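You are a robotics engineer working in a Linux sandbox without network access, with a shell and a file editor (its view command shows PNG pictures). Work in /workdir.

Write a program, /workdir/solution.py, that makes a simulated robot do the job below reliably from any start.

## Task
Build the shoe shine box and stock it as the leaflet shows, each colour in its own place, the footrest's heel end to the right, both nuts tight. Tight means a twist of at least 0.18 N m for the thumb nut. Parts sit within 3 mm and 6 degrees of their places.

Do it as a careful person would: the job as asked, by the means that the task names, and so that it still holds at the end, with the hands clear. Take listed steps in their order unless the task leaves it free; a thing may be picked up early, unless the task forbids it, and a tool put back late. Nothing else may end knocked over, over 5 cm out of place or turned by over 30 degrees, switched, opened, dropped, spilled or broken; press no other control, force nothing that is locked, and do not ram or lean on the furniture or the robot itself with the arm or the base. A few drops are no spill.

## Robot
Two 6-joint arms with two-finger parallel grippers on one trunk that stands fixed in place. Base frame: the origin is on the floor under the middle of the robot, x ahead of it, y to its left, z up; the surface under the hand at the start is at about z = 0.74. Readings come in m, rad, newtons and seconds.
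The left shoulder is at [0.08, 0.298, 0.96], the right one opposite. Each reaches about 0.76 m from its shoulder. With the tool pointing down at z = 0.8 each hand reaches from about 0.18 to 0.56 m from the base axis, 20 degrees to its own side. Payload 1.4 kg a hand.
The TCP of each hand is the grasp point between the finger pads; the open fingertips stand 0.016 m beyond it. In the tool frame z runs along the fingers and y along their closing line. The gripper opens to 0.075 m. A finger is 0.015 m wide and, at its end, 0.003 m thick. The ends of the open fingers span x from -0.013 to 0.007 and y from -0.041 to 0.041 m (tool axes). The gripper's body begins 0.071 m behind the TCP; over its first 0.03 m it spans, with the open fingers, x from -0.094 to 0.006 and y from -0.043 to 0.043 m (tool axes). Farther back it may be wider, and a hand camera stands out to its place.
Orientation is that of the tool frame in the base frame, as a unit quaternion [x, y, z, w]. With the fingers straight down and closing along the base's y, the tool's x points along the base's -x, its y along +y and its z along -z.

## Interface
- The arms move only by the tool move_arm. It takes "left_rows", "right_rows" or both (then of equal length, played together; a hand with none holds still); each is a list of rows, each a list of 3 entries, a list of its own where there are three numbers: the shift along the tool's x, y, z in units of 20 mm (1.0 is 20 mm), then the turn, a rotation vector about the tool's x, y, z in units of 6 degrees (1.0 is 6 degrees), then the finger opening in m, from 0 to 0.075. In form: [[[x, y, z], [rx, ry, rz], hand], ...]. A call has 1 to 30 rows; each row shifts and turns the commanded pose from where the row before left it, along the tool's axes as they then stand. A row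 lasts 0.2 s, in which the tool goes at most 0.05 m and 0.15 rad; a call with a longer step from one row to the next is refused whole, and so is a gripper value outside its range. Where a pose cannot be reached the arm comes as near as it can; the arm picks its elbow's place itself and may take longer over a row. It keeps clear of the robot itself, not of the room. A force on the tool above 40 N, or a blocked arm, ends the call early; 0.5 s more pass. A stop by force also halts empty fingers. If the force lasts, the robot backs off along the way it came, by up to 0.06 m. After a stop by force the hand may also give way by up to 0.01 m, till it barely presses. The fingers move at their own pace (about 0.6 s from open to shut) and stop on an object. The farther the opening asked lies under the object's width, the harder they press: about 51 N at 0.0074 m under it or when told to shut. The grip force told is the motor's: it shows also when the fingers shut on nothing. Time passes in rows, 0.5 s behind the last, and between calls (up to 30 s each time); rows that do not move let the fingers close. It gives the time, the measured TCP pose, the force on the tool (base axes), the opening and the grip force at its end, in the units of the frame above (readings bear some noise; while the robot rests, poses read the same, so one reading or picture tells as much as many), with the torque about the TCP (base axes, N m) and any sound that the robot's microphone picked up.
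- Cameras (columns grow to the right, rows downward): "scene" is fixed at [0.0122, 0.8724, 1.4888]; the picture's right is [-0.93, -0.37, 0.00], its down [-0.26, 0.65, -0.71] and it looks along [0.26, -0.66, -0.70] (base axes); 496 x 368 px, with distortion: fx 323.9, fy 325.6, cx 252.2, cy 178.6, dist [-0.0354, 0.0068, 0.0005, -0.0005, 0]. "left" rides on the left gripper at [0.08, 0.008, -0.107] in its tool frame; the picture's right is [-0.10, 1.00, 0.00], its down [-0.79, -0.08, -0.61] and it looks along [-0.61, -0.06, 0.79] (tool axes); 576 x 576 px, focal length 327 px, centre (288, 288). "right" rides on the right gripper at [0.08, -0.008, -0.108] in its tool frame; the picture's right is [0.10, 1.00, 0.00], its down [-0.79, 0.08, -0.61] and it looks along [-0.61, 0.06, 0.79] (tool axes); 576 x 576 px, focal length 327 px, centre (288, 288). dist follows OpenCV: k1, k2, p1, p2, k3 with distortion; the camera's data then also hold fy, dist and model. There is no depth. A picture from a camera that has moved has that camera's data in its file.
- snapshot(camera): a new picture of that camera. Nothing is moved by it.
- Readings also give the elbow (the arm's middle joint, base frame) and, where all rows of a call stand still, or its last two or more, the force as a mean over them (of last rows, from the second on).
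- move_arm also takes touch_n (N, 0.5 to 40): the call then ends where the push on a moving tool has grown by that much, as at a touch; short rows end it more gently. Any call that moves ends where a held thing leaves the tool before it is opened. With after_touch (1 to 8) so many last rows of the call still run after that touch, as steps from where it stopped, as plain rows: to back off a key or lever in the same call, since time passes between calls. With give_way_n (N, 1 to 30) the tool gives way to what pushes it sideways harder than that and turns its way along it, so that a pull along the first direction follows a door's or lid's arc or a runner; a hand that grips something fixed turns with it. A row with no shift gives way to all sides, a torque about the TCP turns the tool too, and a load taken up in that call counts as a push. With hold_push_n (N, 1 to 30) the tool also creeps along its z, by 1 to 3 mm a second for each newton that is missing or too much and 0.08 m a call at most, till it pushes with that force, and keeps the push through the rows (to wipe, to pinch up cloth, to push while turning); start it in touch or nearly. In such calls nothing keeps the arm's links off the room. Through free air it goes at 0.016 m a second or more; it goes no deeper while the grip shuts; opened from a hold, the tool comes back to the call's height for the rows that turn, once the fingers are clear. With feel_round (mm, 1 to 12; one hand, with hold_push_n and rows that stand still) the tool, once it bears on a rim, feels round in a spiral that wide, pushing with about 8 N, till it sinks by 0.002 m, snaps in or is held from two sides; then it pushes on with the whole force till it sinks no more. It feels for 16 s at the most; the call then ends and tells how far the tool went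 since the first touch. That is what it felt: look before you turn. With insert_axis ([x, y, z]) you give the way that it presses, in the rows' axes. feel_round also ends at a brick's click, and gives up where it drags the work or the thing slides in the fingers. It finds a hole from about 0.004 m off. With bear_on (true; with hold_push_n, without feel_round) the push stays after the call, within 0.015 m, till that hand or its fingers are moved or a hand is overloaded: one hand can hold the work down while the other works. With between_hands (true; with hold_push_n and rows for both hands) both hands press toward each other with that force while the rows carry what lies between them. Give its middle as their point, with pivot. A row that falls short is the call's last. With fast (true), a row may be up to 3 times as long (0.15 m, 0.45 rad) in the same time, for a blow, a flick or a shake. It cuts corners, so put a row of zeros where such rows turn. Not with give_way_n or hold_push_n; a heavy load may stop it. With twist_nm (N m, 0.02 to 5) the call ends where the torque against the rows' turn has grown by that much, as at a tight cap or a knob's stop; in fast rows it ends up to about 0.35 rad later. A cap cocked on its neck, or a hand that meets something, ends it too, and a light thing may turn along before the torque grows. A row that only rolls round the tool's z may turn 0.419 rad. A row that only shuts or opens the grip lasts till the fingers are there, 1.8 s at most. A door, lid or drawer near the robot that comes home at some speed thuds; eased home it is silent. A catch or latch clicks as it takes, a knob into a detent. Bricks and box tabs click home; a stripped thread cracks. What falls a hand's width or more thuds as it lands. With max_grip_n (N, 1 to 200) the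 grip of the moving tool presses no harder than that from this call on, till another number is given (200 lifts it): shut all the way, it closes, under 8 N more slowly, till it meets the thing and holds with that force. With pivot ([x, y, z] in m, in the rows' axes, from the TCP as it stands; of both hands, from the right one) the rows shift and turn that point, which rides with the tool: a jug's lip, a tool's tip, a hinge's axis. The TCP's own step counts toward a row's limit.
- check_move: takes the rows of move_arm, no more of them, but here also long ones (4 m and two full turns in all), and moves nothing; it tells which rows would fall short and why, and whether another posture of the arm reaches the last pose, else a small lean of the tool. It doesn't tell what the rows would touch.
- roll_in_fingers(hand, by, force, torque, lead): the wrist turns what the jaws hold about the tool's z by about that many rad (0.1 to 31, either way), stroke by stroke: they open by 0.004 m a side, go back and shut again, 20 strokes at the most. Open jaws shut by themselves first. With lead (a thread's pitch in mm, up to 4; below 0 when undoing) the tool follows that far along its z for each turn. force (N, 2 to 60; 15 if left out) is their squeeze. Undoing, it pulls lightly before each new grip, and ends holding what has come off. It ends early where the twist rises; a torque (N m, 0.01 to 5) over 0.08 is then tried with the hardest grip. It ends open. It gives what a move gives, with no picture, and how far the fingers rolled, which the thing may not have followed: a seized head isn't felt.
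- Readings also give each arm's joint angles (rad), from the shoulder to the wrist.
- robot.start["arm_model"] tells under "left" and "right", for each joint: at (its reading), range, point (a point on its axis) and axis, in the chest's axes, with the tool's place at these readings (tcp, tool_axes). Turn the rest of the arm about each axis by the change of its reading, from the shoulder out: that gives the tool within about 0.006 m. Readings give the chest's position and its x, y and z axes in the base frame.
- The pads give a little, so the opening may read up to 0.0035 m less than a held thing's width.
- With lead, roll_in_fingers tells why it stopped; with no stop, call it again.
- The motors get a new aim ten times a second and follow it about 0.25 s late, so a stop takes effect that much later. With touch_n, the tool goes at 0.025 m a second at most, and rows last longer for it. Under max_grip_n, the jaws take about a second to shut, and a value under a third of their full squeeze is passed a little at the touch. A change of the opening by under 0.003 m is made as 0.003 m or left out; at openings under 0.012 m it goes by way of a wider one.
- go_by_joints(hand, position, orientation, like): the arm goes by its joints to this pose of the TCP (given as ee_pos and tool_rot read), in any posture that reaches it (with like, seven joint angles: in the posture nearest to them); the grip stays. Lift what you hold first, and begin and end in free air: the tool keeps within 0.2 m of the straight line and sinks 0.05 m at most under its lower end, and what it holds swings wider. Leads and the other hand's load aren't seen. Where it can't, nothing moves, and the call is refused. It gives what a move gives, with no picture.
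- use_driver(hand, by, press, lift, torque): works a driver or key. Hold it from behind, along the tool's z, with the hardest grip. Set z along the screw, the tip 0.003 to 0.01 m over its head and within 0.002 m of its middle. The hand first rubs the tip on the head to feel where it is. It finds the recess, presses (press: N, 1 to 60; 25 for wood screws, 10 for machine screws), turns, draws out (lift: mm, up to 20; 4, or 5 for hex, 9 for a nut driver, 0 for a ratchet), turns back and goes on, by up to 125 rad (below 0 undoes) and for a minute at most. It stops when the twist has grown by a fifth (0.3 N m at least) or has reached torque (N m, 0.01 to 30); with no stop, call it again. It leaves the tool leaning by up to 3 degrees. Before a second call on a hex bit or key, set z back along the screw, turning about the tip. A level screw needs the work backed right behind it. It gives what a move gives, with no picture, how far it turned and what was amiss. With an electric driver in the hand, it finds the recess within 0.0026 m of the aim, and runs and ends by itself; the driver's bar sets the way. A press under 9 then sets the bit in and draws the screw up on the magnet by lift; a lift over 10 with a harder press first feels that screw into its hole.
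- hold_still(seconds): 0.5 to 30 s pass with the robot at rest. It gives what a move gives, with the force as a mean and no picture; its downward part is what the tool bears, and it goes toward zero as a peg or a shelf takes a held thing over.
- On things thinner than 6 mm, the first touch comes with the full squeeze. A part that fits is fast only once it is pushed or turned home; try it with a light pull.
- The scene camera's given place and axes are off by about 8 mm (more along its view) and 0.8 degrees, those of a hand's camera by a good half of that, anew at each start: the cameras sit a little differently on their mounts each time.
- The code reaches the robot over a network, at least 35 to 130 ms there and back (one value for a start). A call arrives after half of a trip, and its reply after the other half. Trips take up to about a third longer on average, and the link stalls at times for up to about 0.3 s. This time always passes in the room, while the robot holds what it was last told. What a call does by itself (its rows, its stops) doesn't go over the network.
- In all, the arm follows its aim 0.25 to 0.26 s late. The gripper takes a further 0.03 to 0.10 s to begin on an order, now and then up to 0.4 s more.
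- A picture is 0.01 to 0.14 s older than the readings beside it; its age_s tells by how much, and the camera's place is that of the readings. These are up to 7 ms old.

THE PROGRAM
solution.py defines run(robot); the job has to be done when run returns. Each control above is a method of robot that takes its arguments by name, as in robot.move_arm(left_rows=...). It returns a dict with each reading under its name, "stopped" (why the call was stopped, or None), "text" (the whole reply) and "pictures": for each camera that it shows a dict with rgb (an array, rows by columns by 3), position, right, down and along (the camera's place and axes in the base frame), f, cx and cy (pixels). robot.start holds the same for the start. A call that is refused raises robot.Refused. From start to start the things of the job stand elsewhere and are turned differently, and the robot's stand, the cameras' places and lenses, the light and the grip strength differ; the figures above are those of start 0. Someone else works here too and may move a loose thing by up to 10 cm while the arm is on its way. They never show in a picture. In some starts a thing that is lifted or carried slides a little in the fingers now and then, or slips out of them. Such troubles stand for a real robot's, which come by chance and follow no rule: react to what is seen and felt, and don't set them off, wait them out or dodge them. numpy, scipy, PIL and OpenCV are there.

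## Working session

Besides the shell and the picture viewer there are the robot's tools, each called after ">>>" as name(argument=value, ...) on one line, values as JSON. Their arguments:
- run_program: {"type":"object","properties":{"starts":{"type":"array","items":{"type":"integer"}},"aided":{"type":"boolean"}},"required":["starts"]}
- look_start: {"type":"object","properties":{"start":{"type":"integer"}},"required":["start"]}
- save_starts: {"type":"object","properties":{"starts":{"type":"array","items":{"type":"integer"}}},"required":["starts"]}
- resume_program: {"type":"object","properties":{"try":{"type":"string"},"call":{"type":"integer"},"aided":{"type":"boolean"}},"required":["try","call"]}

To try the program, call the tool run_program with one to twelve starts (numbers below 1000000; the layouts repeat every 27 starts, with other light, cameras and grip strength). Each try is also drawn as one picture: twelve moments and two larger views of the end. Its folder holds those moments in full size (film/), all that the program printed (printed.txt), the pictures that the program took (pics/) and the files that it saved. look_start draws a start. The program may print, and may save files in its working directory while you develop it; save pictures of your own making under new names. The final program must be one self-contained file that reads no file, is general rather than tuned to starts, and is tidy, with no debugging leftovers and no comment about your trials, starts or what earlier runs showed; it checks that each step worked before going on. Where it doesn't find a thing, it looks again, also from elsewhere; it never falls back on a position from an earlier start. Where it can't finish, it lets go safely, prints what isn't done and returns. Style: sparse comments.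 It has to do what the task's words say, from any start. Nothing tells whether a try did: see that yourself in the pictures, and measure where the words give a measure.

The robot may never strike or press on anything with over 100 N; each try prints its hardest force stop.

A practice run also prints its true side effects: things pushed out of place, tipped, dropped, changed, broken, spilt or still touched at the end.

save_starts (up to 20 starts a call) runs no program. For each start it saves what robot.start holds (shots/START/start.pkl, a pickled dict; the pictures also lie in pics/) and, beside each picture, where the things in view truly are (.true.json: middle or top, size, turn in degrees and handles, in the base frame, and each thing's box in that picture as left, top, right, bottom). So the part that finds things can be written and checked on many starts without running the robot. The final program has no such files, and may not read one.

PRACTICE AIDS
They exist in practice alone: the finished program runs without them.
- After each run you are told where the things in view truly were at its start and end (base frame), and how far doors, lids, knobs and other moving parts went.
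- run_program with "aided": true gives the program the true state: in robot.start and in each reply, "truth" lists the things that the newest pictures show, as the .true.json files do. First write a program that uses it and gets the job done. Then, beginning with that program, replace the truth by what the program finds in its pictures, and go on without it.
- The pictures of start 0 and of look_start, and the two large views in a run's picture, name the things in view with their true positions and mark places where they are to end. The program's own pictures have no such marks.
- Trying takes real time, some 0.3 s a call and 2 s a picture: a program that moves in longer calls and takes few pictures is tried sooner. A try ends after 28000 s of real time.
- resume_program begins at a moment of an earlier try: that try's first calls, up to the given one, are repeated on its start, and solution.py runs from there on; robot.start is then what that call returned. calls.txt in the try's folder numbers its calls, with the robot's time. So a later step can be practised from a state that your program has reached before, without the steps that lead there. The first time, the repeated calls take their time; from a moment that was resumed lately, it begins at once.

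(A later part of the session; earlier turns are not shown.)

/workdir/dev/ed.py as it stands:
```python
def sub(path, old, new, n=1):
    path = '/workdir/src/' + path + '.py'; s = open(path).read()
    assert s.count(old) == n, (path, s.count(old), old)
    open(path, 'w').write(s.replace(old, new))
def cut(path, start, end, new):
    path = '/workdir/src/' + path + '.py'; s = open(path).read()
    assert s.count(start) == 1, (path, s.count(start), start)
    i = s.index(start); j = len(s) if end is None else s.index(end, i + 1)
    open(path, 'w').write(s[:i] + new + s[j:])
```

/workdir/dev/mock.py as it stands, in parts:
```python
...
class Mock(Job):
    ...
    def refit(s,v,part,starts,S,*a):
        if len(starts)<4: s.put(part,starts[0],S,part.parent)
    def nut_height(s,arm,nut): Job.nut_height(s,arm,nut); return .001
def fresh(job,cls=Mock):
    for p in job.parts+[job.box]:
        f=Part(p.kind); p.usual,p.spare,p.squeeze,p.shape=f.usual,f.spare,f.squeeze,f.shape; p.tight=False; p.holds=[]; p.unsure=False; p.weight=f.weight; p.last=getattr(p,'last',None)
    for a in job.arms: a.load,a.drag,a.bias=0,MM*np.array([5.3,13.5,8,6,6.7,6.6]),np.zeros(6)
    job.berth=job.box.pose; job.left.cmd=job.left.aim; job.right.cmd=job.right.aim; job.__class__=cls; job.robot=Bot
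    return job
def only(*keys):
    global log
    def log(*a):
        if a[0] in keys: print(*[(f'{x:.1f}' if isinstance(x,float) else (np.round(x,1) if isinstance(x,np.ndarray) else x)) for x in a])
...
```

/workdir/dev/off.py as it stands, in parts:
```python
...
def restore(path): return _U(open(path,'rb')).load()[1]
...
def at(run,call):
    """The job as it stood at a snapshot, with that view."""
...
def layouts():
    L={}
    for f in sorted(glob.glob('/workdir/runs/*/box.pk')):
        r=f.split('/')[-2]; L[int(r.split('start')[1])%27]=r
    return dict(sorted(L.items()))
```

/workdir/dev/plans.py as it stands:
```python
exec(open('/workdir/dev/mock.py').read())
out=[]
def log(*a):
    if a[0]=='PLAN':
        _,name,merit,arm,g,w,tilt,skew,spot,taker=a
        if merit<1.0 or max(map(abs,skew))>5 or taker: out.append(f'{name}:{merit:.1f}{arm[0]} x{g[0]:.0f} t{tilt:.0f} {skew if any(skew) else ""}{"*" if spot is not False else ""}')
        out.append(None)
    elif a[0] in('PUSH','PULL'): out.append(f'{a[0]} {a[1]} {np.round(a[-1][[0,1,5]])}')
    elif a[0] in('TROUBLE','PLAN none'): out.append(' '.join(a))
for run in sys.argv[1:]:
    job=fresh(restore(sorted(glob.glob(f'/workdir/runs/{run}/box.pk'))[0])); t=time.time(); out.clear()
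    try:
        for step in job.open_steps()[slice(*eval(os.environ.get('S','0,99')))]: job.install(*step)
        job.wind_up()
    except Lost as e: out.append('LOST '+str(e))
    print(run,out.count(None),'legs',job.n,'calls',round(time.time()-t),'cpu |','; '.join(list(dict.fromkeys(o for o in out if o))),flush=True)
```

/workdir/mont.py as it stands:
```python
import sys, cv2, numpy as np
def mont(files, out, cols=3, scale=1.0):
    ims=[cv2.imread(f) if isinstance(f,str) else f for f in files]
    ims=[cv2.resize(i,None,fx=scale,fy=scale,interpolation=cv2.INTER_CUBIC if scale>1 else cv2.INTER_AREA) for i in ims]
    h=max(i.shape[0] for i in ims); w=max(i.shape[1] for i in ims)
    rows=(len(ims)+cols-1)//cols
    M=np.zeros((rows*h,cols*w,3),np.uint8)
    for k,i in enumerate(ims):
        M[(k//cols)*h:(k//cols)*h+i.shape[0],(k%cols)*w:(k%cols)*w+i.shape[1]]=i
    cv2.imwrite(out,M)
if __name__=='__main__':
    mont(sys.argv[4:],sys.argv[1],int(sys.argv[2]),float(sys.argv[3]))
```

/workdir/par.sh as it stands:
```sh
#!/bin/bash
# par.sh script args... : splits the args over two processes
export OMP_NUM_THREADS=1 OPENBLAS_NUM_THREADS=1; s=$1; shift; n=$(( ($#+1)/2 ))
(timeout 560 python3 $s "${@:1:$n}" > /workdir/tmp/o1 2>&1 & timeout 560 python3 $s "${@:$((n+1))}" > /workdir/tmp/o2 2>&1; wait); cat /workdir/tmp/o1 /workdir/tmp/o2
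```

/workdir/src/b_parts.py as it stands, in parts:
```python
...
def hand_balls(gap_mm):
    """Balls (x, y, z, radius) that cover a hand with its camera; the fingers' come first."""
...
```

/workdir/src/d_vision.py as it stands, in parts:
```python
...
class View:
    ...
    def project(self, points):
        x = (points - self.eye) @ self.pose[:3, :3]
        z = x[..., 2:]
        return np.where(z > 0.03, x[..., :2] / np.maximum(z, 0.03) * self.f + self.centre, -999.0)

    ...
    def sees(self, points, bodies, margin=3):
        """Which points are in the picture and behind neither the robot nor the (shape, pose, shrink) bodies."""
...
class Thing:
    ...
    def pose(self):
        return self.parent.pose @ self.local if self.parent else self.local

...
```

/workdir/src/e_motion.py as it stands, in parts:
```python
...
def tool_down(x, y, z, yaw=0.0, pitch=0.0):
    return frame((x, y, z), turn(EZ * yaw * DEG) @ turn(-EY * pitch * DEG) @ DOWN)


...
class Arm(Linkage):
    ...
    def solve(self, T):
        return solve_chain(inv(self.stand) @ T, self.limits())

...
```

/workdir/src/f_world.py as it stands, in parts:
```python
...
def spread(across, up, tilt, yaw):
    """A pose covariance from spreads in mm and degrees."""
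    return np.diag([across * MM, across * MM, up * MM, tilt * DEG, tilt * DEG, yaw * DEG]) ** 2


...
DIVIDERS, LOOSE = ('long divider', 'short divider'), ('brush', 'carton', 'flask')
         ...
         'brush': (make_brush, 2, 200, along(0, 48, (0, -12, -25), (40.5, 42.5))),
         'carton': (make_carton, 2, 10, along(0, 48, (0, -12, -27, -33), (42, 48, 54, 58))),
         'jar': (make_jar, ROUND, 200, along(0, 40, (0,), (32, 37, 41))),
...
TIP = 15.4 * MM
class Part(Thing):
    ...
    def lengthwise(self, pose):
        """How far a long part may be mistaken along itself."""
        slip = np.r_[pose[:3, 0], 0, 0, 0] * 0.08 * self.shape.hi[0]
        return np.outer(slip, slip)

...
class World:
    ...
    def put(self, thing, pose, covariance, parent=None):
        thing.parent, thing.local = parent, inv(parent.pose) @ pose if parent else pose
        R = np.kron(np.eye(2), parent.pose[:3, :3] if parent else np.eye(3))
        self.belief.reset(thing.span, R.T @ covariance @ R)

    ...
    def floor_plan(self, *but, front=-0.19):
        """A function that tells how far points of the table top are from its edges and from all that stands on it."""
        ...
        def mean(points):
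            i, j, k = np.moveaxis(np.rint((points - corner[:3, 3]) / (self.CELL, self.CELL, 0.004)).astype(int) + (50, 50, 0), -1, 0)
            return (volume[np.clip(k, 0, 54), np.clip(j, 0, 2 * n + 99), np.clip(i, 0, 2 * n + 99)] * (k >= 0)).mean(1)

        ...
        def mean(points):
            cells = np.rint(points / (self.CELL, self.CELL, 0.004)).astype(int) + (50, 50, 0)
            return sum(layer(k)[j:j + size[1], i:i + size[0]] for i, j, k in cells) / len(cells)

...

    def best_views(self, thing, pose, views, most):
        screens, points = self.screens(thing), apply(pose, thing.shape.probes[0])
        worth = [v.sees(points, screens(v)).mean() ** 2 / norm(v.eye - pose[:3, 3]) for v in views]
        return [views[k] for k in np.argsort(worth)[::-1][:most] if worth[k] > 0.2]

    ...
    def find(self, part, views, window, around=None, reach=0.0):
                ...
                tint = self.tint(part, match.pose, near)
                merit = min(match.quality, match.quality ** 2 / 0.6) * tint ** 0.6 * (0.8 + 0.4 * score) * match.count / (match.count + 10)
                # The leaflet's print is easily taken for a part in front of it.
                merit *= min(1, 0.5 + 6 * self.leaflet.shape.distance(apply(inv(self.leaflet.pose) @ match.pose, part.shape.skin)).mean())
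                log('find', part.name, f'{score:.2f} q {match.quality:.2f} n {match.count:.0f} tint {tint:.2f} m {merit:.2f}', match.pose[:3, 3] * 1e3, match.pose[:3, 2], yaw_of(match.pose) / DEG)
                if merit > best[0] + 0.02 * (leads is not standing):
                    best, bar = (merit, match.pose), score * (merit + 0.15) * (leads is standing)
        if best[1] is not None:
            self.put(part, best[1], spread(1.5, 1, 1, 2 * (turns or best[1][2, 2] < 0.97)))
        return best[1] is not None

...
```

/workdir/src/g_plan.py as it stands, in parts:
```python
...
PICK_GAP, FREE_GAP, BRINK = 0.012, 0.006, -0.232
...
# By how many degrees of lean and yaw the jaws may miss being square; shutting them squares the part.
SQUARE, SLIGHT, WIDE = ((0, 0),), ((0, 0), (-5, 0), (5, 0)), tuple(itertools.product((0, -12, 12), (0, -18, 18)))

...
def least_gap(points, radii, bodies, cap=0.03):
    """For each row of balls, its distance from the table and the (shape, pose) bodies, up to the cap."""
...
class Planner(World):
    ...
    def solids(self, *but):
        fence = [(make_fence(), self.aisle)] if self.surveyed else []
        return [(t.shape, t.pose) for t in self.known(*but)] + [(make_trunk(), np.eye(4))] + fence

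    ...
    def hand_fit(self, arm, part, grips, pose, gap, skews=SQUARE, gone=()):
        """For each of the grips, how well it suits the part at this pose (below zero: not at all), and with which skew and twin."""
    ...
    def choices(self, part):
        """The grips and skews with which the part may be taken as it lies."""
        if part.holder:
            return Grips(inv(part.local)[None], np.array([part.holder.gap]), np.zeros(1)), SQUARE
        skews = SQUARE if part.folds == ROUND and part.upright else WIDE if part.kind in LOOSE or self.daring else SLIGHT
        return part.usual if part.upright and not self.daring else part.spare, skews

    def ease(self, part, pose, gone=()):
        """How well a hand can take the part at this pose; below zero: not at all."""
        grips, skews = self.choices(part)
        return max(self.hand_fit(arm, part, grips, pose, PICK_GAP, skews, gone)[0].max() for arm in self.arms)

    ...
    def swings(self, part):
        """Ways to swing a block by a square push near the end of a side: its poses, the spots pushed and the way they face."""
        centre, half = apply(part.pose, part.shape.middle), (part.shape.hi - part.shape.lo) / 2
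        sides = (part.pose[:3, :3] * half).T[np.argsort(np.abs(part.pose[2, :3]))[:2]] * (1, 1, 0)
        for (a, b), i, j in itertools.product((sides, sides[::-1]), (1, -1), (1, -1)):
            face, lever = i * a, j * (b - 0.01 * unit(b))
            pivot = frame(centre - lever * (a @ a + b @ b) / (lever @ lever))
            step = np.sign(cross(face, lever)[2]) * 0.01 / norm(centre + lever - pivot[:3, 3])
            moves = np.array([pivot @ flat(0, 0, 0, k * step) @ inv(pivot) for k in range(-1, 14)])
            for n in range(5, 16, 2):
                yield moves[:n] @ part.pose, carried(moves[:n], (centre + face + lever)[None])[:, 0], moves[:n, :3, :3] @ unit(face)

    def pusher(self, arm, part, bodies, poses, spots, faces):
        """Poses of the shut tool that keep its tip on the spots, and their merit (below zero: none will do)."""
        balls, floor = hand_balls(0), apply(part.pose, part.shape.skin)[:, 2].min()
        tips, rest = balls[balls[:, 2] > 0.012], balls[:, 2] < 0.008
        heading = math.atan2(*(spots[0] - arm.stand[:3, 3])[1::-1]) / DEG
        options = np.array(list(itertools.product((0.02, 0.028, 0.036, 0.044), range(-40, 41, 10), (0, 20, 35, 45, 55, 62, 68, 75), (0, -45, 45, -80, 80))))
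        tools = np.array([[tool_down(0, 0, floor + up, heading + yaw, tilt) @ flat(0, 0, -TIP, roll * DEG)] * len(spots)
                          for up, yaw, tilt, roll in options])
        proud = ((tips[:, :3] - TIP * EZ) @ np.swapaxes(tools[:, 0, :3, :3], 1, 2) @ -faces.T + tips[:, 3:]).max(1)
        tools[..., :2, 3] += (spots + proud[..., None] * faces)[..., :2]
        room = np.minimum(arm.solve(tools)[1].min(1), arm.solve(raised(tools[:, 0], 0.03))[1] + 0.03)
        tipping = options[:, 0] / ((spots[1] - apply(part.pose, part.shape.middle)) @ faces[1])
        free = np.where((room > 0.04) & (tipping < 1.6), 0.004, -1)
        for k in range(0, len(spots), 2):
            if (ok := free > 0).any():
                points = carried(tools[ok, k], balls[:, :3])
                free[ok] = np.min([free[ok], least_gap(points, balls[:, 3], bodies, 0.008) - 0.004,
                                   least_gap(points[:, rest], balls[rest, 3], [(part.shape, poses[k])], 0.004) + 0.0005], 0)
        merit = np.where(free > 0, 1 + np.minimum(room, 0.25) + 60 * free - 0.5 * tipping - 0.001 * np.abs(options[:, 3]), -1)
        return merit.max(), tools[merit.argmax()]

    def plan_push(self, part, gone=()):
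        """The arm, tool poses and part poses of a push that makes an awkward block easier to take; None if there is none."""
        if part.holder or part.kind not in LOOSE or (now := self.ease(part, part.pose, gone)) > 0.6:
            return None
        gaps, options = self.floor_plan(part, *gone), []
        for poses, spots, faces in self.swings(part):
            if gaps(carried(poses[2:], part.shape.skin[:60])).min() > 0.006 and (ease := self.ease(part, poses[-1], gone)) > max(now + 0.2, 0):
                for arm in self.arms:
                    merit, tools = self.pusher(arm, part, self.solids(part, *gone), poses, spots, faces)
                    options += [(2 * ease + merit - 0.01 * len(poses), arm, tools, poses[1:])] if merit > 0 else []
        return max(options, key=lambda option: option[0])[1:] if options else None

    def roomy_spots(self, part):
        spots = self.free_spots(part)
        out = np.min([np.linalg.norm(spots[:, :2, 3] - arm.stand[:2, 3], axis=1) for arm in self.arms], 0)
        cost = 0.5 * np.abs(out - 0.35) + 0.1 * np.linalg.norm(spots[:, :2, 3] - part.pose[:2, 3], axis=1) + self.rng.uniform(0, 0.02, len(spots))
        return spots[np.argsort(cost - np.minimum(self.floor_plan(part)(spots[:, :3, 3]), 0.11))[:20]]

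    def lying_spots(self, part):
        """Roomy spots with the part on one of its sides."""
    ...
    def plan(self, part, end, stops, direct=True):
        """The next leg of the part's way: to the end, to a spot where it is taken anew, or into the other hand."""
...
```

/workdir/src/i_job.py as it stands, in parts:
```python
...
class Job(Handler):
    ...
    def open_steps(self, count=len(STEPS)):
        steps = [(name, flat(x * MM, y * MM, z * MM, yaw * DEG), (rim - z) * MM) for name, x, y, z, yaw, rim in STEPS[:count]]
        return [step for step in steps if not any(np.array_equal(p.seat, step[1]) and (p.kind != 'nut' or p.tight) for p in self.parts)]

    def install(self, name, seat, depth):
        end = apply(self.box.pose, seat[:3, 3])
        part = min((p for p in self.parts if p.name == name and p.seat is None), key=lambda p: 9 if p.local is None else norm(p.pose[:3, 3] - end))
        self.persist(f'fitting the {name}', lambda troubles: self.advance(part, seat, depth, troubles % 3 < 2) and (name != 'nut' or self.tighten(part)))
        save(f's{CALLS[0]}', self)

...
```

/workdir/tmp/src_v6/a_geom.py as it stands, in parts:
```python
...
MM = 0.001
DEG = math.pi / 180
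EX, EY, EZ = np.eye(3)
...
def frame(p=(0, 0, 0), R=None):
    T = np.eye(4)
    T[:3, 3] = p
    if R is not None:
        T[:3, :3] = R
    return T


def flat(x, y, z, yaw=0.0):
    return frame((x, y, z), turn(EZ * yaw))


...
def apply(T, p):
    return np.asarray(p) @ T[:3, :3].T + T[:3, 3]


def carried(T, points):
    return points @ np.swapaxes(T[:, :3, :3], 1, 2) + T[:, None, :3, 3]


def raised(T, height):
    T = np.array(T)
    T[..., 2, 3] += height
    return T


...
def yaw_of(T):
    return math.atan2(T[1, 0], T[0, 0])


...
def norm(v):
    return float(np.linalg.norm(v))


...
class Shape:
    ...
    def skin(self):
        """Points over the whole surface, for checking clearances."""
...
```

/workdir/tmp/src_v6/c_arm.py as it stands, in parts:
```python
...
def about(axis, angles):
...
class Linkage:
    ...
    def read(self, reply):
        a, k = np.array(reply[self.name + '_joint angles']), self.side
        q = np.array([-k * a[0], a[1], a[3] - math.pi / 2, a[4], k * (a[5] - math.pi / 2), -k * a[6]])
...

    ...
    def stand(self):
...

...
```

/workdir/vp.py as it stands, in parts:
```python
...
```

```bash
cd /workdir && export OMP_NUM_THREADS=1 OPENBLAS_NUM_THREADS=1 && cat > tmp/e.py <<'EOF'
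exec(open('/workdir/dev/ed.py').read())
sub('f_world', "    def best_views(self, thing, pose, views, most):", '''    def right_way_up(self, carton, pose, views):
        """The pose or its upside-down twin, whichever has the carton's white print on the upper half."""
        spots, screens = MM * np.array(list(itertools.product(range(-24, 25, 3), (-24.6, 24.6), range(35, 54, 2)))), self.screens(carton)

        def paleness(T):
            points, colours = apply(T, spots), [np.ones((20, 3))]
            for view in self.best_views(carton, pose, views, 6):
                seen = points[view.sees(points, screens(view) + [(carton.shape, T, 0)])]
                colours.append(view.light[tuple(np.rint(view.project(seen)).astype(int).T[::-1])] + 1e-6)
            return np.mean(np.vstack(colours).min(1) / np.vstack(colours).max(1)) + 0.02 * T[2, 2]

        return max(pose, pose @ frame(2 * carton.shape.middle, about(0, math.pi)), key=paleness)

    def best_views(self, thing, pose, views, most):''')
sub('f_world', '''            self.put(part, best[1], spread(1.5, 1, 1, 2 * (turns or best[1][2, 2] < 0.97)))
''', '''            pose = self.right_way_up(part, best[1], views) if part.kind == 'carton' else best[1]
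            self.put(part, pose, spread(1.5, 1, 1, 2 * (turns or pose[2, 2] < 0.97)))
''')
sub('f_world', "(0, -12, -27, -33), (42, 48, 54, 58)", "(0, -12, -27), (42, 48, 54, 58)")
sub('g_plan', "else WIDE if part.kind in LOOSE or self.daring else SLIGHT", "else WIDE if self.daring else SLIGHT")
sub('g_plan', "((0, 0), (-5, 0), (5, 0)), tuple(", "((0, 0), (-5, 0), (5, 0), (0, -5), (0, 5)), tuple(")
cut('g_plan', "    def pusher(self, arm, part, bodies, poses, spots, faces):", "    def roomy_spots(", '''    def pusher(self, arm, part, bodies, poses, spots, faces):
        """Poses of the shut tool that keep its tip on the spots or hooked over the edge above them, and their merit."""
        balls, heights = hand_balls(0), apply(part.pose, part.shape.skin)[:, 2]
        tips, rest, floor, top = balls[balls[:, 2] > -0.002], balls[:, 2] < -0.008, heights.min(), heights.max()
        heading = math.atan2(*(spots[0] - arm.stand[:3, 3])[1::-1]) / DEG
        yaws, tilts = range(-40, 41, 10), (0, 20, 35, 45, 55, 62, 68, 75)
        options = np.array([*itertools.product((0.02, 0.028, 0.036, 0.044), yaws, tilts, (0, -45, 45, -80, 80), [False]),
                            *itertools.product([top - floor - 0.008] * (part.kind == 'carton'), yaws, tilts[:-1], [0], [True])])
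        tools = np.array([[tool_down(0, 0, floor + up, heading + yaw, tilt) @ flat(0, 0, -TIP, roll * DEG)] * len(spots)
                          for up, yaw, tilt, roll, _ in options])
        hooked, points = options[:, 4] > 0, carried(tools[:, 0], tips[:, :3])
        proud = np.where(points[..., 2:] - 0.8 * tips[:, 3:] < top, points @ -faces.T + tips[:, 3:], -1)
        touching = np.take_along_axis(points, proud.argmax(1)[..., None], 1)
        tools[..., :2, 3] += (spots + tips[proud.argmax(1), 3:] * faces - touching)[..., :2]
        tools[hooked, 0] = (tools[hooked, 0] + 3 * tools[hooked, 1]) / 4
        room = np.minimum(arm.solve(tools)[1].min(1), arm.solve(raised(tools[:, 0], 0.03))[1] + 0.03)
        tipping = np.where(hooked, 1, options[:, 0] / ((spots[1] - apply(part.pose, part.shape.middle)) @ faces[1]))
        free = np.where((room > 0.04) & (tipping < 1.6) & (hooked == (proud.max((1, 2)) > 0.006)), 0.004, -1)
        for k in range(0, len(spots), 2):
            if (ok := free > 0).any():
                points = carried(tools[ok, k], balls[:, :3])
                free[ok] = np.min([free[ok], least_gap(points, balls[:, 3], bodies, 0.008) - 0.004,
                                   least_gap(points[:, rest], balls[rest, 3], [(part.shape, poses[k])], 0.004) + 0.0005], 0)
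        merit = np.where(free > 0, 1 + np.minimum(room, 0.25) + 60 * free - 0.5 * tipping - 0.001 * np.abs(options[:, 3]), -1)
        return merit.max(), tools[merit.argmax()]

    def stretch(self, pose):
        """How much too far out a wrist has to go to take a block lengthwise."""
        return max(min(norm((apply(pose, k * EX) - arm.stand[:3, 3])[:2]) for arm in self.arms for k in (0.17, -0.17)) - 0.53, 0)

    def plan_push(self, part, gone=()):
        """The arm, tool poses and part poses of a push that makes an awkward block easier to take; None if there is none."""
        if part.holder or part.kind not in LOOSE or (now := max(self.ease(part, part.pose, gone), 0)) > 0.6:
            return None
        gaps, options = self.floor_plan(part, *gone), []
        for poses, spots, faces in self.swings(part):
            if gaps(carried(poses[2:], part.shape.skin[:60])).min() > 0.006:
                gain = max(self.ease(part, poses[-1], gone), 0) - now + 15 * (self.stretch(part.pose) - self.stretch(poses[-1]))
                for arm in self.arms if gain > 0.2 else ():
                    merit, tools = self.pusher(arm, part, self.solids(part, *gone), poses, spots, faces)
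                    options += [(2 * gain + merit - 0.01 * len(poses), arm, tools, poses[1:])] if merit > 0 else []
        return max(options, key=lambda option: option[0])[1:] if options else None

''')
sub('g_plan', "for n in range(5, 16, 2):", "for n in (4, 5, 7, 9, 11, 13, 15):")
EOF
python3 tmp/e.py; sed -i "s/out.append(f'{a\[0\]} {a\[1\]} {np.round(a\[-1\]\[\[0,1,5\]\])}')/out.append(f'{a[0]} {a[1]} z{a[2][2]:.0f} {np.round(a[-1][[0,1,5]])}')/" dev/plans.py; S=3,9 ./par.sh dev/plans.py 028_start54 028_start65 028_start78 020_start14 028_start59 026_start4 018_start7 028_start71 028_start75 018_start25 028_start74 028_start60
```

```text
028_start54 3 legs 97 calls 116 cpu | TROUBLE fitting the blue carton Traceback (most recent call last):
  File "/workdir/src/i_job.py", line 205, in persist
    if action(troubles):
       ~~~~~~^^^^^^^^^^
  File "/workdir/src/i_job.py", line 220, in <lambda>
    self.persist(f'fitting the {name}', lambda troubles: self.advance(part, seat, depth, troubles % 3 < 2) and (name != 'nut' or self.tighten(part)))
                                                         ~~~~~~~~~~~~^^^^^^^^^^^^^^^^^^^^^^^^^^^^^^^^^^^^^
  File "/workdir/src/i_job.py", line 187, in advance
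    leg = self.take(part, self.box.pose @ seat, [self.box.pose @ stop for stop in stops], direct or not part.holder)
  File "/workdir/src/i_job.py", line 144, in take
    log('PUSH', part.name, push[0].name, push[1][0, :3, 3] * 1e3, push[0].solve(push[1][0])[0] / DEG, offset(push[2][-1], push[2][0]) * 1e3)
    ~~~^^^^^^^^^^^^^^^^^^^^^^^^^^^^^^^^^^^^^^^^^^^^^^^^^^^^^^^^^^^^^^^^^^^^^^^^^^^^^^^^^^^^^^^^^^^^^^^^^^^^^^^^^^^^^^^^^^^^^^^^^^^^^^^^^^^^^
  File "/workdir/dev/plans.py", line 8, in log
    elif a[0] in('PUSH','PULL'): out.append(f'{a[0]} {a[1]} z{a[2][2]:.0f} {np.round(a[-1][[0,1,5]])}')
                                                             ^^^^^^^^^^^^^
ValueError: Unknown format code 'f' for object of type 'str'
; LOST fitting the blue carton failed again and again
028_start65 3 legs 96 calls 96 cpu | TROUBLE fitting the blue carton Traceback (most recent call last):
  File "/workdir/src/i_job.py", line 205, in persist
    if action(troubles):
       ~~~~~~^^^^^^^^^^
  File "/workdir/src/i_job.py", line 220, in <lambda>
    self.persist(f'fitting the {name}', lambda troubles: self.advance(part, seat, depth, troubles % 3 < 2) and (name != 'nut' or self.tighten(part)))
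                                                         ~~~~~~~~~~~~^^^^^^^^^^^^^^^^^^^^^^^^^^^^^^^^^^^^^
  File "/workdir/src/i_job.py", line 187, in advance
    leg = self.take(part, self.box.pose @ seat, [self.box.pose @ stop for stop in stops], direct or not part.holder)
  File "/workdir/src/i_job.py", line 144, in take
    log('PUSH', part.name, push[0].name, push[1][0, :3, 3] * 1e3, push[0].solve(push[1][0])[0] / DEG, offset(push[2][-1], push[2][0]) * 1e3)
    ~~~^^^^^^^^^^^^^^^^^^^^^^^^^^^^^^^^^^^^^^^^^^^^^^^^^^^^^^^^^^^^^^^^^^^^^^^^^^^^^^^^^^^^^^^^^^^^^^^^^^^^^^^^^^^^^^^^^^^^^^^^^^^^^^^^^^^^^
  File "/workdir/dev/plans.py", line 8, in log
    elif a[0] in('PUSH','PULL'): out.append(f'{a[0]} {a[1]} z{a[2][2]:.0f} {np.round(a[-1][[0,1,5]])}')
                                                             ^^^^^^^^^^^^^
ValueError: Unknown format code 'f' for object of type 'str'
; LOST fitting the blue carton failed again and again
028_start78 5 legs 138 calls 59 cpu | TROUBLE fitting the green carton Traceback (most recent call last):
  File "/workdir/src/i_job.py", line 205, in persist
    if action(troubles):
       ~~~~~~^^^^^^^^^^
  File "/workdir/src/i_job.py", line 220, in <lambda>
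    self.persist(f'fitting the {name}', lambda troubles: self.advance(part, seat, depth, troubles % 3 < 2) and (name != 'nut' or self.tighten(part)))
                                                         ~~~~~~~~~~~~^^^^^^^^^^^^^^^^^^^^^^^^^^^^^^^^^^^^^
  File "/workdir/src/i_job.py", line 187, in advance
    leg = self.take(part, self.box.pose @ seat, [self.box.pose @ stop for stop in stops], direct or not part.holder)
  File "/workdir/src/i_job.py", line 144, in take
    log('PUSH', part.name, push[0].name, push[1][0, :3, 3] * 1e3, push[0].solve(push[1][0])[0] / DEG, offset(push[2][-1], push[2][0]) * 1e3)
    ~~~^^^^^^^^^^^^^^^^^^^^^^^^^^^^^^^^^^^^^^^^^^^^^^^^^^^^^^^^^^^^^^^^^^^^^^^^^^^^^^^^^^^^^^^^^^^^^^^^^^^^^^^^^^^^^^^^^^^^^^^^^^^^^^^^^^^^^
  File "/workdir/dev/plans.py", line 8, in log
    elif a[0] in('PUSH','PULL'): out.append(f'{a[0]} {a[1]} z{a[2][2]:.0f} {np.round(a[-1][[0,1,5]])}')
                                                             ^^^^^^^^^^^^^
ValueError: Unknown format code 'f' for object of type 'str'
; LOST fitting the green carton failed again and again
020_start14 7 legs 140 calls 3 cpu | green carton:-0.4r x-34 t67 (0, -5)*
028_start59 3 legs 95 calls 78 cpu | TROUBLE fitting the blue carton Traceback (most recent call last):
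  File "/workdir/src/i_job.py", line 205, in persist
    if action(troubles):
       ~~~~~~^^^^^^^^^^
  File "/workdir/src/i_job.py", line 220, in <lambda>
    self.persist(f'fitting the {name}', lambda troubles: self.advance(part, seat, depth, troubles % 3 < 2) and (name != 'nut' or self.tighten(part)))
                                                         ~~~~~~~~~~~~^^^^^^^^^^^^^^^^^^^^^^^^^^^^^^^^^^^^^
  File "/workdir/src/i_job.py", line 187, in advance
    leg = self.take(part, self.box.pose @ seat, [self.box.pose @ stop for stop in stops], direct or not part.holder)
  File "/workdir/src/i_job.py", line 144, in take
    log('PUSH', part.name, push[0].name, push[1][0, :3, 3] * 1e3, push[0].solve(push[1][0])[0] / DEG, offset(push[2][-1], push[2][0]) * 1e3)
    ~~~^^^^^^^^^^^^^^^^^^^^^^^^^^^^^^^^^^^^^^^^^^^^^^^^^^^^^^^^^^^^^^^^^^^^^^^^^^^^^^^^^^^^^^^^^^^^^^^^^^^^^^^^^^^^^^^^^^^^^^^^^^^^^^^^^^^^^
  File "/workdir/dev/plans.py", line 8, in log
    elif a[0] in('PUSH','PULL'): out.append(f'{a[0]} {a[1]} z{a[2][2]:.0f} {np.round(a[-1][[0,1,5]])}')
                                                             ^^^^^^^^^^^^^
ValueError: Unknown format code 'f' for object of type 'str'
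; LOST fitting the blue carton failed again and again
026_start4 11 legs 227 calls 92 cpu | PLAN none; blue carton:-0.0l x-7 t67 ; flask:0.4l x-34 t62 ; TROUBLE fitting the green carton Traceback (most recent call last):
  File "/workdir/src/i_job.py", line 205, in persist
    if action(troubles):
       ~~~~~~^^^^^^^^^^
  File "/workdir/src/i_job.py", line 220, in <lambda>
    self.persist(f'fitting the {name}', lambda troubles: self.advance(part, seat, depth, troubles % 3 < 2) and (name != 'nut' or self.tighten(part)))
                                                         ~~~~~~~~~~~~^^^^^^^^^^^^^^^^^^^^^^^^^^^^^^^^^^^^^
  File "/workdir/src/i_job.py", line 187, in advance
    leg = self.take(part, self.box.pose @ seat, [self.box.pose @ stop for stop in stops], direct or not part.holder)
  File "/workdir/src/i_job.py", line 144, in take
    log('PUSH', part.name, push[0].name, push[1][0, :3, 3] * 1e3, push[0].solve(push[1][0])[0] / DEG, offset(push[2][-1], push[2][0]) * 1e3)
    ~~~^^^^^^^^^^^^^^^^^^^^^^^^^^^^^^^^^^^^^^^^^^^^^^^^^^^^^^^^^^^^^^^^^^^^^^^^^^^^^^^^^^^^^^^^^^^^^^^^^^^^^^^^^^^^^^^^^^^^^^^^^^^^^^^^^^^^^
  File "/workdir/dev/plans.py", line 8, in log
    elif a[0] in('PUSH','PULL'): out.append(f'{a[0]} {a[1]} z{a[2][2]:.0f} {np.round(a[-1][[0,1,5]])}')
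                                                             ^^^^^^^^^^^^^
ValueError: Unknown format code 'f' for object of type 'str'
; LOST fitting the green carton failed again and again
018_start7 5 legs 138 calls 120 cpu | TROUBLE fitting the green carton Traceback (most recent call last):
  File "/workdir/src/i_job.py", line 205, in persist
    if action(troubles):
       ~~~~~~^^^^^^^^^^
  File "/workdir/src/i_job.py", line 220, in <lambda>
    self.persist(f'fitting the {name}', lambda troubles: self.advance(part, seat, depth, troubles % 3 < 2) and (name != 'nut' or self.tighten(part)))
                                                         ~~~~~~~~~~~~^^^^^^^^^^^^^^^^^^^^^^^^^^^^^^^^^^^^^
  File "/workdir/src/i_job.py", line 187, in advance
    leg = self.take(part, self.box.pose @ seat, [self.box.pose @ stop for stop in stops], direct or not part.holder)
  File "/workdir/src/i_job.py", line 144, in take
    log('PUSH', part.name, push[0].name, push[1][0, :3, 3] * 1e3, push[0].solve(push[1][0])[0] / DEG, offset(push[2][-1], push[2][0]) * 1e3)
    ~~~^^^^^^^^^^^^^^^^^^^^^^^^^^^^^^^^^^^^^^^^^^^^^^^^^^^^^^^^^^^^^^^^^^^^^^^^^^^^^^^^^^^^^^^^^^^^^^^^^^^^^^^^^^^^^^^^^^^^^^^^^^^^^^^^^^^^^
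  File "/workdir/dev/plans.py", line 8, in log
    elif a[0] in('PUSH','PULL'): out.append(f'{a[0]} {a[1]} z{a[2][2]:.0f} {np.round(a[-1][[0,1,5]])}')
                                                             ^^^^^^^^^^^^^
ValueError: Unknown format code 'f' for object of type 'str'
; LOST fitting the green carton failed again and again
028_start71 3 legs 96 calls 14 cpu | TROUBLE fitting the blue carton Traceback (most recent call last):
  File "/workdir/src/i_job.py", line 205, in persist
    if action(troubles):
       ~~~~~~^^^^^^^^^^
  File "/workdir/src/i_job.py", line 220, in <lambda>
    self.persist(f'fitting the {name}', lambda troubles: self.advance(part, seat, depth, troubles % 3 < 2) and (name != 'nut' or self.tighten(part)))
                                                         ~~~~~~~~~~~~^^^^^^^^^^^^^^^^^^^^^^^^^^^^^^^^^^^^^
  File "/workdir/src/i_job.py", line 187, in advance
    leg = self.take(part, self.box.pose @ seat, [self.box.pose @ stop for stop in stops], direct or not part.holder)
  File "/workdir/src/i_job.py", line 144, in take
    log('PUSH', part.name, push[0].name, push[1][0, :3, 3] * 1e3, push[0].solve(push[1][0])[0] / DEG, offset(push[2][-1], push[2][0]) * 1e3)
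    ~~~^^^^^^^^^^^^^^^^^^^^^^^^^^^^^^^^^^^^^^^^^^^^^^^^^^^^^^^^^^^^^^^^^^^^^^^^^^^^^^^^^^^^^^^^^^^^^^^^^^^^^^^^^^^^^^^^^^^^^^^^^^^^^^^^^^^^^
  File "/workdir/dev/plans.py", line 8, in log
    elif a[0] in('PUSH','PULL'): out.append(f'{a[0]} {a[1]} z{a[2][2]:.0f} {np.round(a[-1][[0,1,5]])}')
                                                             ^^^^^^^^^^^^^
ValueError: Unknown format code 'f' for object of type 'str'
; LOST fitting the blue carton failed again and again
028_start75 5 legs 138 calls 132 cpu | TROUBLE fitting the green carton Traceback (most recent call last):
  File "/workdir/src/i_job.py", line 205, in persist
    if action(troubles):
       ~~~~~~^^^^^^^^^^
  File "/workdir/src/i_job.py", line 220, in <lambda>
    self.persist(f'fitting the {name}', lambda troubles: self.advance(part, seat, depth, troubles % 3 < 2) and (name != 'nut' or self.tighten(part)))
                                                         ~~~~~~~~~~~~^^^^^^^^^^^^^^^^^^^^^^^^^^^^^^^^^^^^^
  File "/workdir/src/i_job.py", line 187, in advance
    leg = self.take(part, self.box.pose @ seat, [self.box.pose @ stop for stop in stops], direct or not part.holder)
  File "/workdir/src/i_job.py", line 144, in take
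    log('PUSH', part.name, push[0].name, push[1][0, :3, 3] * 1e3, push[0].solve(push[1][0])[0] / DEG, offset(push[2][-1], push[2][0]) * 1e3)
    ~~~^^^^^^^^^^^^^^^^^^^^^^^^^^^^^^^^^^^^^^^^^^^^^^^^^^^^^^^^^^^^^^^^^^^^^^^^^^^^^^^^^^^^^^^^^^^^^^^^^^^^^^^^^^^^^^^^^^^^^^^^^^^^^^^^^^^^^
  File "/workdir/dev/plans.py", line 8, in log
    elif a[0] in('PUSH','PULL'): out.append(f'{a[0]} {a[1]} z{a[2][2]:.0f} {np.round(a[-1][[0,1,5]])}')
                                                             ^^^^^^^^^^^^^
ValueError: Unknown format code 'f' for object of type 'str'
; LOST fitting the green carton failed again and again
018_start25 7 legs 140 calls 3 cpu | green carton:0.1r x-19 t62 (0, -5)*
028_start74 10 legs 188 calls 5 cpu | 
028_start60 6 legs 129 calls 2 cpu | 
```

```bash
cd /workdir && export OMP_NUM_THREADS=1 OPENBLAS_NUM_THREADS=1 && cat > tmp/e.py <<'EOF'
exec(open('/workdir/dev/ed.py').read())
sub('g_plan', '''        if part.holder or part.kind not in LOOSE or (now := max(self.ease(part, part.pose, gone), 0)) > 0.6:
            return None
''', '''        def worth(pose):
            return max(self.ease(part, pose, gone), 0) - 15 * self.stretch(pose)

        if part.holder or part.kind not in LOOSE or (now := worth(part.pose)) > 0.55:
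            return None
''')
sub('g_plan', '''            if gaps(carried(poses[2:], part.shape.skin[:60])).min() > 0.006:
                gain = max(self.ease(part, poses[-1], gone), 0) - now + 15 * (self.stretch(part.pose) - self.stretch(poses[-1]))
                for arm in self.arms if gain > 0.2 else ():
''', '''            if gaps(carried(poses[2:], part.shape.skin[:60])).min() > 0.006 and (gain := worth(poses[-1]) - now) > 0.2:
                for arm in self.arms:
''')
EOF
python3 tmp/e.py; sed -i "s/z{a\[2\]\[2\]:.0f}/z{a[3][2]:.0f}/; s/out.append(' '.join(a))/out.append(' '.join(a)[-160:])/" dev/plans.py; S=3,9 ./par.sh dev/plans.py 028_start54 028_start65 028_start78 020_start14 028_start59 026_start4 018_start7 028_start71 028_start75 018_start25 028_start74 028_start60 | cut -c1-600
```

```text
028_start54 3 legs 125 calls 34 cpu | PUSH blue carton z789 [-19.  42. 305.]; PLAN none; TROUBLE fitting the blue carton the blue carton cannot be reached; LOST the blue carton was not found
028_start65 3 legs 160 calls 84 cpu | PUSH blue carton z803 [ -14.    1. -197.]; LOST fitting the blue carton failed again and again
028_start78 7 legs 153 calls 7 cpu | PUSH green carton z803 [ -20.    8. -296.]; PUSH green carton z768 [  25.  -25. -494.]; green carton:0.9r x-33 t49 (5, 0)*
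020_start14 7 legs 140 calls 3 cpu | green carton:-0.4r x-34 t67 (0, -5)*
028_start59 7 legs 155 calls 8 cpu | PUSH blue carton z804 [-20.  -8. 296.]; PUSH blue carton z776 [ 24.  26. 494.]; blue carton:1.0r x33 t49 *
026_start4 22 legs 332 calls 34 cpu | PLAN none; footrest:0.5l x97 t15 *; blue carton:-0.4l x-7 t67 (0, 5); LOST fitting the blue carton failed again and again
018_start7 6 legs 134 calls 9 cpu | PUSH green carton z805 [ -30.   19. -494.]
028_start71 7 legs 150 calls 6 cpu | PUSH blue carton z811 [-33. -11. 494.]; PLAN none; green carton:1.3r x-4 t28 (-12, 0)*
028_start75 6 legs 134 calls 9 cpu | PUSH green carton z804 [ -25.   25. -494.]
018_start25 6 legs 133 calls 4 cpu | PUSH green carton z808 [ -11.   18. -296.]
028_start74 10 legs 188 calls 5 cpu | 
028_start60 6 legs 129 calls 2 cpu | 
```

```bash
cd /workdir && export OMP_NUM_THREADS=1 OPENBLAS_NUM_THREADS=1 && cat > tmp/e.py <<'EOF'
exec(open('/workdir/dev/ed.py').read())
cut('g_plan', "        yaws, tilts = range(-40, 41, 10)", "        touching = np", '''        ups = (0.018, 0.026, 0.034, 0.042) + (top - floor - 0.0065, top - floor - 0.01) * (part.kind == 'carton')
        options = np.array(list(itertools.product(ups, range(-40, 41, 10), (0, 20, 35, 45, 55, 62, 68, 75), (0, -45, 45, -80, 80))))
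        tools = np.array([[tool_down(0, 0, 0, heading + yaw, tilt) @ flat(0, 0, 0, roll * DEG)] * len(spots) for _, yaw, tilt, roll in options])
        tools[..., 2, 3] += floor + options[:, :1] - (tools[..., 2, :3] @ tips[:, :3].T - tips[:, 3]).min(2)
        hooked, points = floor + options[:, 0] > top - 0.011, carried(tools[:, 0], tips[:, :3])
        proud = np.where(points[..., 2:] - 0.8 * tips[:, 3:] < top, points @ -faces.T + tips[:, 3:], -1)
''')
sub('g_plan', "tipping = np.where(hooked, 1, options[:, 0]", "tipping = np.where(hooked, 1.8 - 80 * (top - floor - options[:, 0]), options[:, 0]")
sub('g_plan', "(hooked == (proud.max((1, 2)) > 0.006))", "(~hooked | ((tools[:, 0, :3, 2] @ faces.T).min(1) > 0.2))")
EOF
python3 tmp/e.py; sed -i "s/if len(starts)<4: s.put/if len(starts)<4 and part.parent is s.box: s.put/" dev/mock.py; sed -i "s/t=time.time(); out.clear()/t=time.time(); out.clear(); job.box.local=job.box.pose@flat(0,0,0,1.5); job.box.local=job.berth=job.box_berth()/; s/z{a\[3\]\[2\]:.0f}/z{a[3][2]:.0f} roll{a[4][5]:.0f}/" dev/plans.py;  S=3,9 ./par.sh dev/plans.py 028_start54 028_start65 028_start78 020_start14 028_start59 026_start4 018_start7 028_start71 028_start75 018_start25 028_start74 028_start60 | cut -c1-600
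```

```text
028_start54 7 legs 153 calls 13 cpu | PUSH blue carton z804 roll-84 [ -49.    4. -691.]; blue carton:0.7r x-19 t56 (5, 0)*
028_start65 8 legs 174 calls 20 cpu | PUSH blue carton z808 roll5 [ -14.    1. -197.]; PUSH blue carton z778 roll0 [  20.   -7. -296.]; PUSH blue carton z805 roll6 [ -12.    8. -197.]; blue carton:0.7r x-19 t56 (5, 0)*
028_start78 7 legs 155 calls 10 cpu | PUSH green carton z806 roll5 [ -20.    8. -296.]; PUSH green carton z769 roll-77 [  25.  -25. -494.]; green carton:0.9r x-33 t49 (5, 0)*
020_start14 7 legs 147 calls 4 cpu | PUSH green carton z803 roll48 [  -5.   21. -296.]; green carton:0.3r x-34 t62 *
028_start59 7 legs 156 calls 12 cpu | PUSH blue carton z805 roll-12 [-20.  -8. 296.]; PUSH blue carton z778 roll-8 [ 24.  26. 494.]; blue carton:1.0r x32 t42 (-5, 0)*
026_start4 5 legs 165 calls 52 cpu | PUSH green carton z767 roll84 [  11.   25. -183.]; PLAN none; TROUBLE fitting the green carton the green carton cannot be reached; LOST the green carton was not found
018_start7 6 legs 134 calls 12 cpu | PUSH green carton z807 roll14 [ -30.   19. -494.]
028_start71 7 legs 150 calls 6 cpu | PUSH blue carton z811 roll33 [-33. -11. 494.]; PLAN none; green carton:1.3r x-4 t28 (-12, 0)*
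028_start75 6 legs 134 calls 13 cpu | PUSH green carton z806 roll22 [ -25.   25. -494.]
018_start25 6 legs 133 calls 5 cpu | PUSH green carton z808 roll22 [ -11.   18. -296.]
028_start74 8 legs 154 calls 3 cpu | blue carton:1.0r x-18 t49 ; flask:0.7r x-18 t49 (0, -5)*
028_start60 6 legs 129 calls 2 cpu | 
```

```bash
cd /workdir && export OMP_NUM_THREADS=1 OPENBLAS_NUM_THREADS=1 && cat > tmp/t.py <<'EOF'
exec(open('/workdir/dev/top2.py').read())
only()
for call in (159,189):
    job,v=at('028_start76',call); job=fresh(job)
    name,seat,depth=job.open_steps()[0]; p=[p for p in job.parts if p.name==name and p.seat is None][0]
    if p.local is None: job,_,p=restore('runs/028_start76/seek189.pk'); job=fresh(job)
    end=job.box.pose@seat; print(name,seat[:3,3],p.pose[:3,3],p.pose[:3,2],yaw_of(p.pose)/DEG,end[:3,3])
    for job.daring in (False,True):
        grips,skews=job.choices(p)
        for arm in job.arms:
            a=job.hand_fit(arm,p,grips,p.pose,PICK_GAP,skews)[0]; b=job.hand_fit(arm,p,grips,end,FREE_GAP)[0]
            print(job.daring,arm.name,len(a),'pick',np.flatnonzero(a>0)[:40],'end',np.flatnonzero(b>0)[:40])
        leg=job.plan(p,end,[]); print(leg.merit,leg.arm and leg.arm.name,leg.spot is not None,leg.taker is not None)
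EOF
python3 tmp/t.py; S=0,3 ./par.sh dev/plans.py $(python3 -c "
exec(open('/workdir/dev/off.py').read())
print(*layouts().values())") | cut -c1-200
```

```text
028_start54 3 legs 77 calls 2 cpu | 
029_start1 4 legs 91 calls 3 cpu | 
021_start2 3 legs 76 calls 1 cpu | 
020_start3 4 legs 92 calls 3 cpu | 
026_start4 3 legs 77 calls 1 cpu | 
028_start59 3 legs 76 calls 1 cpu | 
029_start6 4 legs 89 calls 2 cpu | 
018_start7 3 legs 76 calls 1 cpu | 
028_start62 3 legs 75 calls 1 cpu | 
027_start10 3 legs 76 calls 1 cpu | 
028_start65 3 legs 76 calls 1 cpu | 
029_start13 4 legs 98 calls 4 cpu | 
020_start14 3 legs 77 calls 1 cpu | 
027_start15 3 legs 77 calls 1 cpu | 
027_start16 3 legs 86 calls 1 cpu | 
028_start71 3 legs 75 calls 1 cpu | 
020_start18 3 legs 76 calls 3 cpu | 
028_start73 3 legs 77 calls 1 cpu | 
029_start20 3 legs 75 calls 1 cpu | 
028_start75 3 legs 75 calls 1 cpu | 
028_start76 5 legs 100 calls 5 cpu | 
028_start78 3 legs 85 calls 1 cpu | 
018_start25 3 legs 77 calls 1 cpu | 
016_start26 3 legs 76 calls 1 cpu | Traceback (most recent call last):
  File "/workdir/tmp/t.py", line 5, in <module>
    name,seat,depth=job.open_steps()[0]; p=[p for p in job.parts if p.name==name and p.seat is None][0]
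                                           ~~~~~~~~~~~~~~~~~~~~~~~~~~~~~~~~~~~~~~~~~~~~~~~~~~~~~~~~~^^^
IndexError: list index out of range
```

```bash
cd /workdir && export OMP_NUM_THREADS=1 OPENBLAS_NUM_THREADS=1 && sed -i 's/job.open_steps()\[0\]/job.open_steps()[2]/' tmp/t.py && python3 tmp/t.py; cat > tmp/t1.py <<'EOF'
exec(open('/workdir/dev/mock.py').read())
only('PLAN','TROUBLE')
for r in sys.argv[1:]:
    job=fresh(restore(f'runs/{r}/box.pk')); print(r)
    for step in job.open_steps()[:3]: job.install(*step)
EOF
python3 tmp/t1.py 029_start1 020_start3 029_start6 029_start13 028_start76
```

```text
short divider [-0.04  0.03  0.01] [0.26 0.38 0.75] [0.   0.01 1.  ] 9.90654033961365 [0.41 0.04 0.75]
False left 84 pick [ 1 14 15 42 70] end [ 2  3  4  5  6 16 17 18 19 20 21 22 32 33 34 35 36 37 38 44 45 46 47 48 49 50 51 52 53 59 60 61 62 63 64 65 71 72 73 74]
False right 84 pick [] end [ 4  5  6 18 19 20 21 22 32 33 34 35 36 37 38 44 45 46 47 48 49 50 51 52 53 59 60 61 62 63 64 65 72 73 74 75 76 77 78 79]
1.9331918444712448 left True False
True left 468 pick [ 0  1  2  3  4  5  6  7  8  9 10 14 15 16 17 18 19 20 21 22 23 24 28 29 30 31 32 33 34 42 43 44 45 46 47 48 57 58 59 60] end [ 2  3  4  5  6  7  8 16 17 18 19 20 21 22 23 31 32 33 34 35 36 37 38 39 43 44 45 46 47 48 49 50 51 52 53 58 59 60 61 62]
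True right 468 pick [] end [ 4  5  6  7  8 18 19 20 21 22 23 31 32 33 34 35 36 37 38 39 44 45 46 47 48 49 50 51 52 53 58 59 60 61 62 63 64 65 72 73]
1.4399578236885207 left False False
short divider [-0.04  0.03  0.01] [0.24 0.04 0.74] [-1.   -0.    0.01] 90.18196758033429 [0.41 0.04 0.75]
False left 468 pick [] end [ 2  3  4  5  6 16 17 18 19 20 21 22 32 33 34 35 36 37 38 44 45 46 47 48 49 50 51 52 53 59 60 61 62 63 64 65 71 72 73 74]
False right 468 pick [] end [ 4  5  6 18 19 20 21 22 32 33 34 35 36 37 38 44 45 46 47 48 49 50 51 52 53 59 60 61 62 63 64 65 72 73 74 75 76 77 78 79]
-9 None False False
True left 468 pick [] end [ 2  3  4  5  6  7  8 16 17 18 19 20 21 22 23 31 32 33 34 35 36 37 38 39 43 44 45 46 47 48 49 50 51 52 53 58 59 60 61 62]
True right 468 pick [] end [ 4  5  6  7  8 18 19 20 21 22 23 31 32 33 34 35 36 37 38 39 44 45 46 47 48 49 50 51 52 53 58 59 60 61 62 63 64 65 72 73]
-9 None False False
029_start1
PLAN long divider 2.1 left [-1.   0.  21.9] 5.0 7.0 (0, 0) False False
PLAN short divider 1.9 left [-28.   0.  30.] 5.0 0.0 (0, 0) False False
PLAN short divider 1.0 left [-38.6   0.   28.6] 5.0 35.0 (5, 0) [540. 180. 740.] False
PLAN short divider 2.1 left [-15.   0.  23.] 5.0 0.0 (0, 0) False False
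020_start3
PLAN long divider 2.1 left [-1.   0.  21.9] 5.0 7.0 (0, 0) False False
PLAN short divider 1.8 left [12.1  0.  29.5] 5.0 21.0 (0, 0) False False
PLAN upright 2.1 left [ 0.  0. 88.] 50.0 0.0 (0, 0) [440. 500. 740.] False
PLAN short divider 1.7 left [12.1  0.  29.5] 5.0 21.0 (5, 0) False False
029_start6
PLAN long divider 2.1 left [ 0.  0. 22.] 5.0 0.0 (0, 0) False False
PLAN short divider 1.8 left [16.   0.  22.9] 5.0 7.0 (5, 0) [260.  80. 740.] False
PLAN short divider 2.1 right [-15.   0.  23.] 5.0 0.0 (0, 0) False False
PLAN short divider 2.0 left [15.  0. 30.] 5.0 0.0 (5, 0) False False
029_start13
PLAN long divider 2.1 left [ 0.  0. 22.] 5.0 0.0 (0, 0) False False
PLAN short divider 1.9 left [14.   0.  29.9] 5.0 7.0 (5, 0) False False
PLAN short divider 1.7 left [16.9  0.  22.8] 5.0 14.0 (0, 5) [560. 180. 740.] False
PLAN short divider 2.1 left [15.  0. 23.] 5.0 0.0 (0, 0) False False
028_start76
PLAN long divider 2.1 left [ 0.  0. 22.] 5.0 0.0 (0, 0) False False
PLAN short divider 1.9 left [14.   0.  29.9] 5.0 7.0 (5, 0) False False
PLAN upright 2.1 left [ 0.  0. 88.] 16.0 0.0 (0, 0) [320. 500. 740.] False
PLAN short divider 1.9 left [16.9  0.  29.8] 5.0 14.0 (0, 0) [240. 100. 740.] False
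PLAN short divider 2.1 left [15.  0. 23.] 5.0 0.0 (0, 0) False False
```

```bash
cd /workdir && awk -F'[][]' '$2>=164 && $2<=180' runs/028_start76/log.txt | grep -vE "glide|tray| box " | cut -c1-140; grep -E "^ *(16[4-9]|17[0-9]) " runs/028_start76/calls.txt | cut -c1-60 | grep snap; python3 vp.py 028_start76 3 0.9 166 172 174
```

```text
[165] track left short divider q 0.75 n 84 s 8 [  0.8  -0.1  -1.6 -12.4 -29.9  -2.3]
[165] in hand [ -0.8   0.3  -0.6  15.8 -35.8   6.6]
[167] REFIT short divider q 0.71 -> 0.90 [ -2.7  -0.4 -20.6 -26.8  32.2   8.2]
[167] track left short divider q 0.92 n 81 s 0 [-0.1 -0.8 -0.3 -7.3 -0.4 -0.8]
[172] track left short divider q 0.65 n 132 s 4 [ 1.2 -2.9 -0.1 16.1 -5.8  1.2]
[172] PLAN short divider 2.1 left [15.  0. 24.] 5.0 0.0 (0, 0) False False
[174] track left short divider q 0.73 n 109 s 9 [ 0.  21.1 -0.2  7.2 23.  -0.1]
[175] at grasp short divider [-2.4  1.2  0.2  5.2  0.6 -0.8]
[176] gripped 0.0 44.3 [-2.   0.6 -0.1  2.9 -0.7 -0.9]
[179] TROUBLE fitting the short divider the short divider was missed
165 358.7 s snapshot
167 366.1 s snapshot
172 373.3 s snapshot
174 376.0 s snapshot
```

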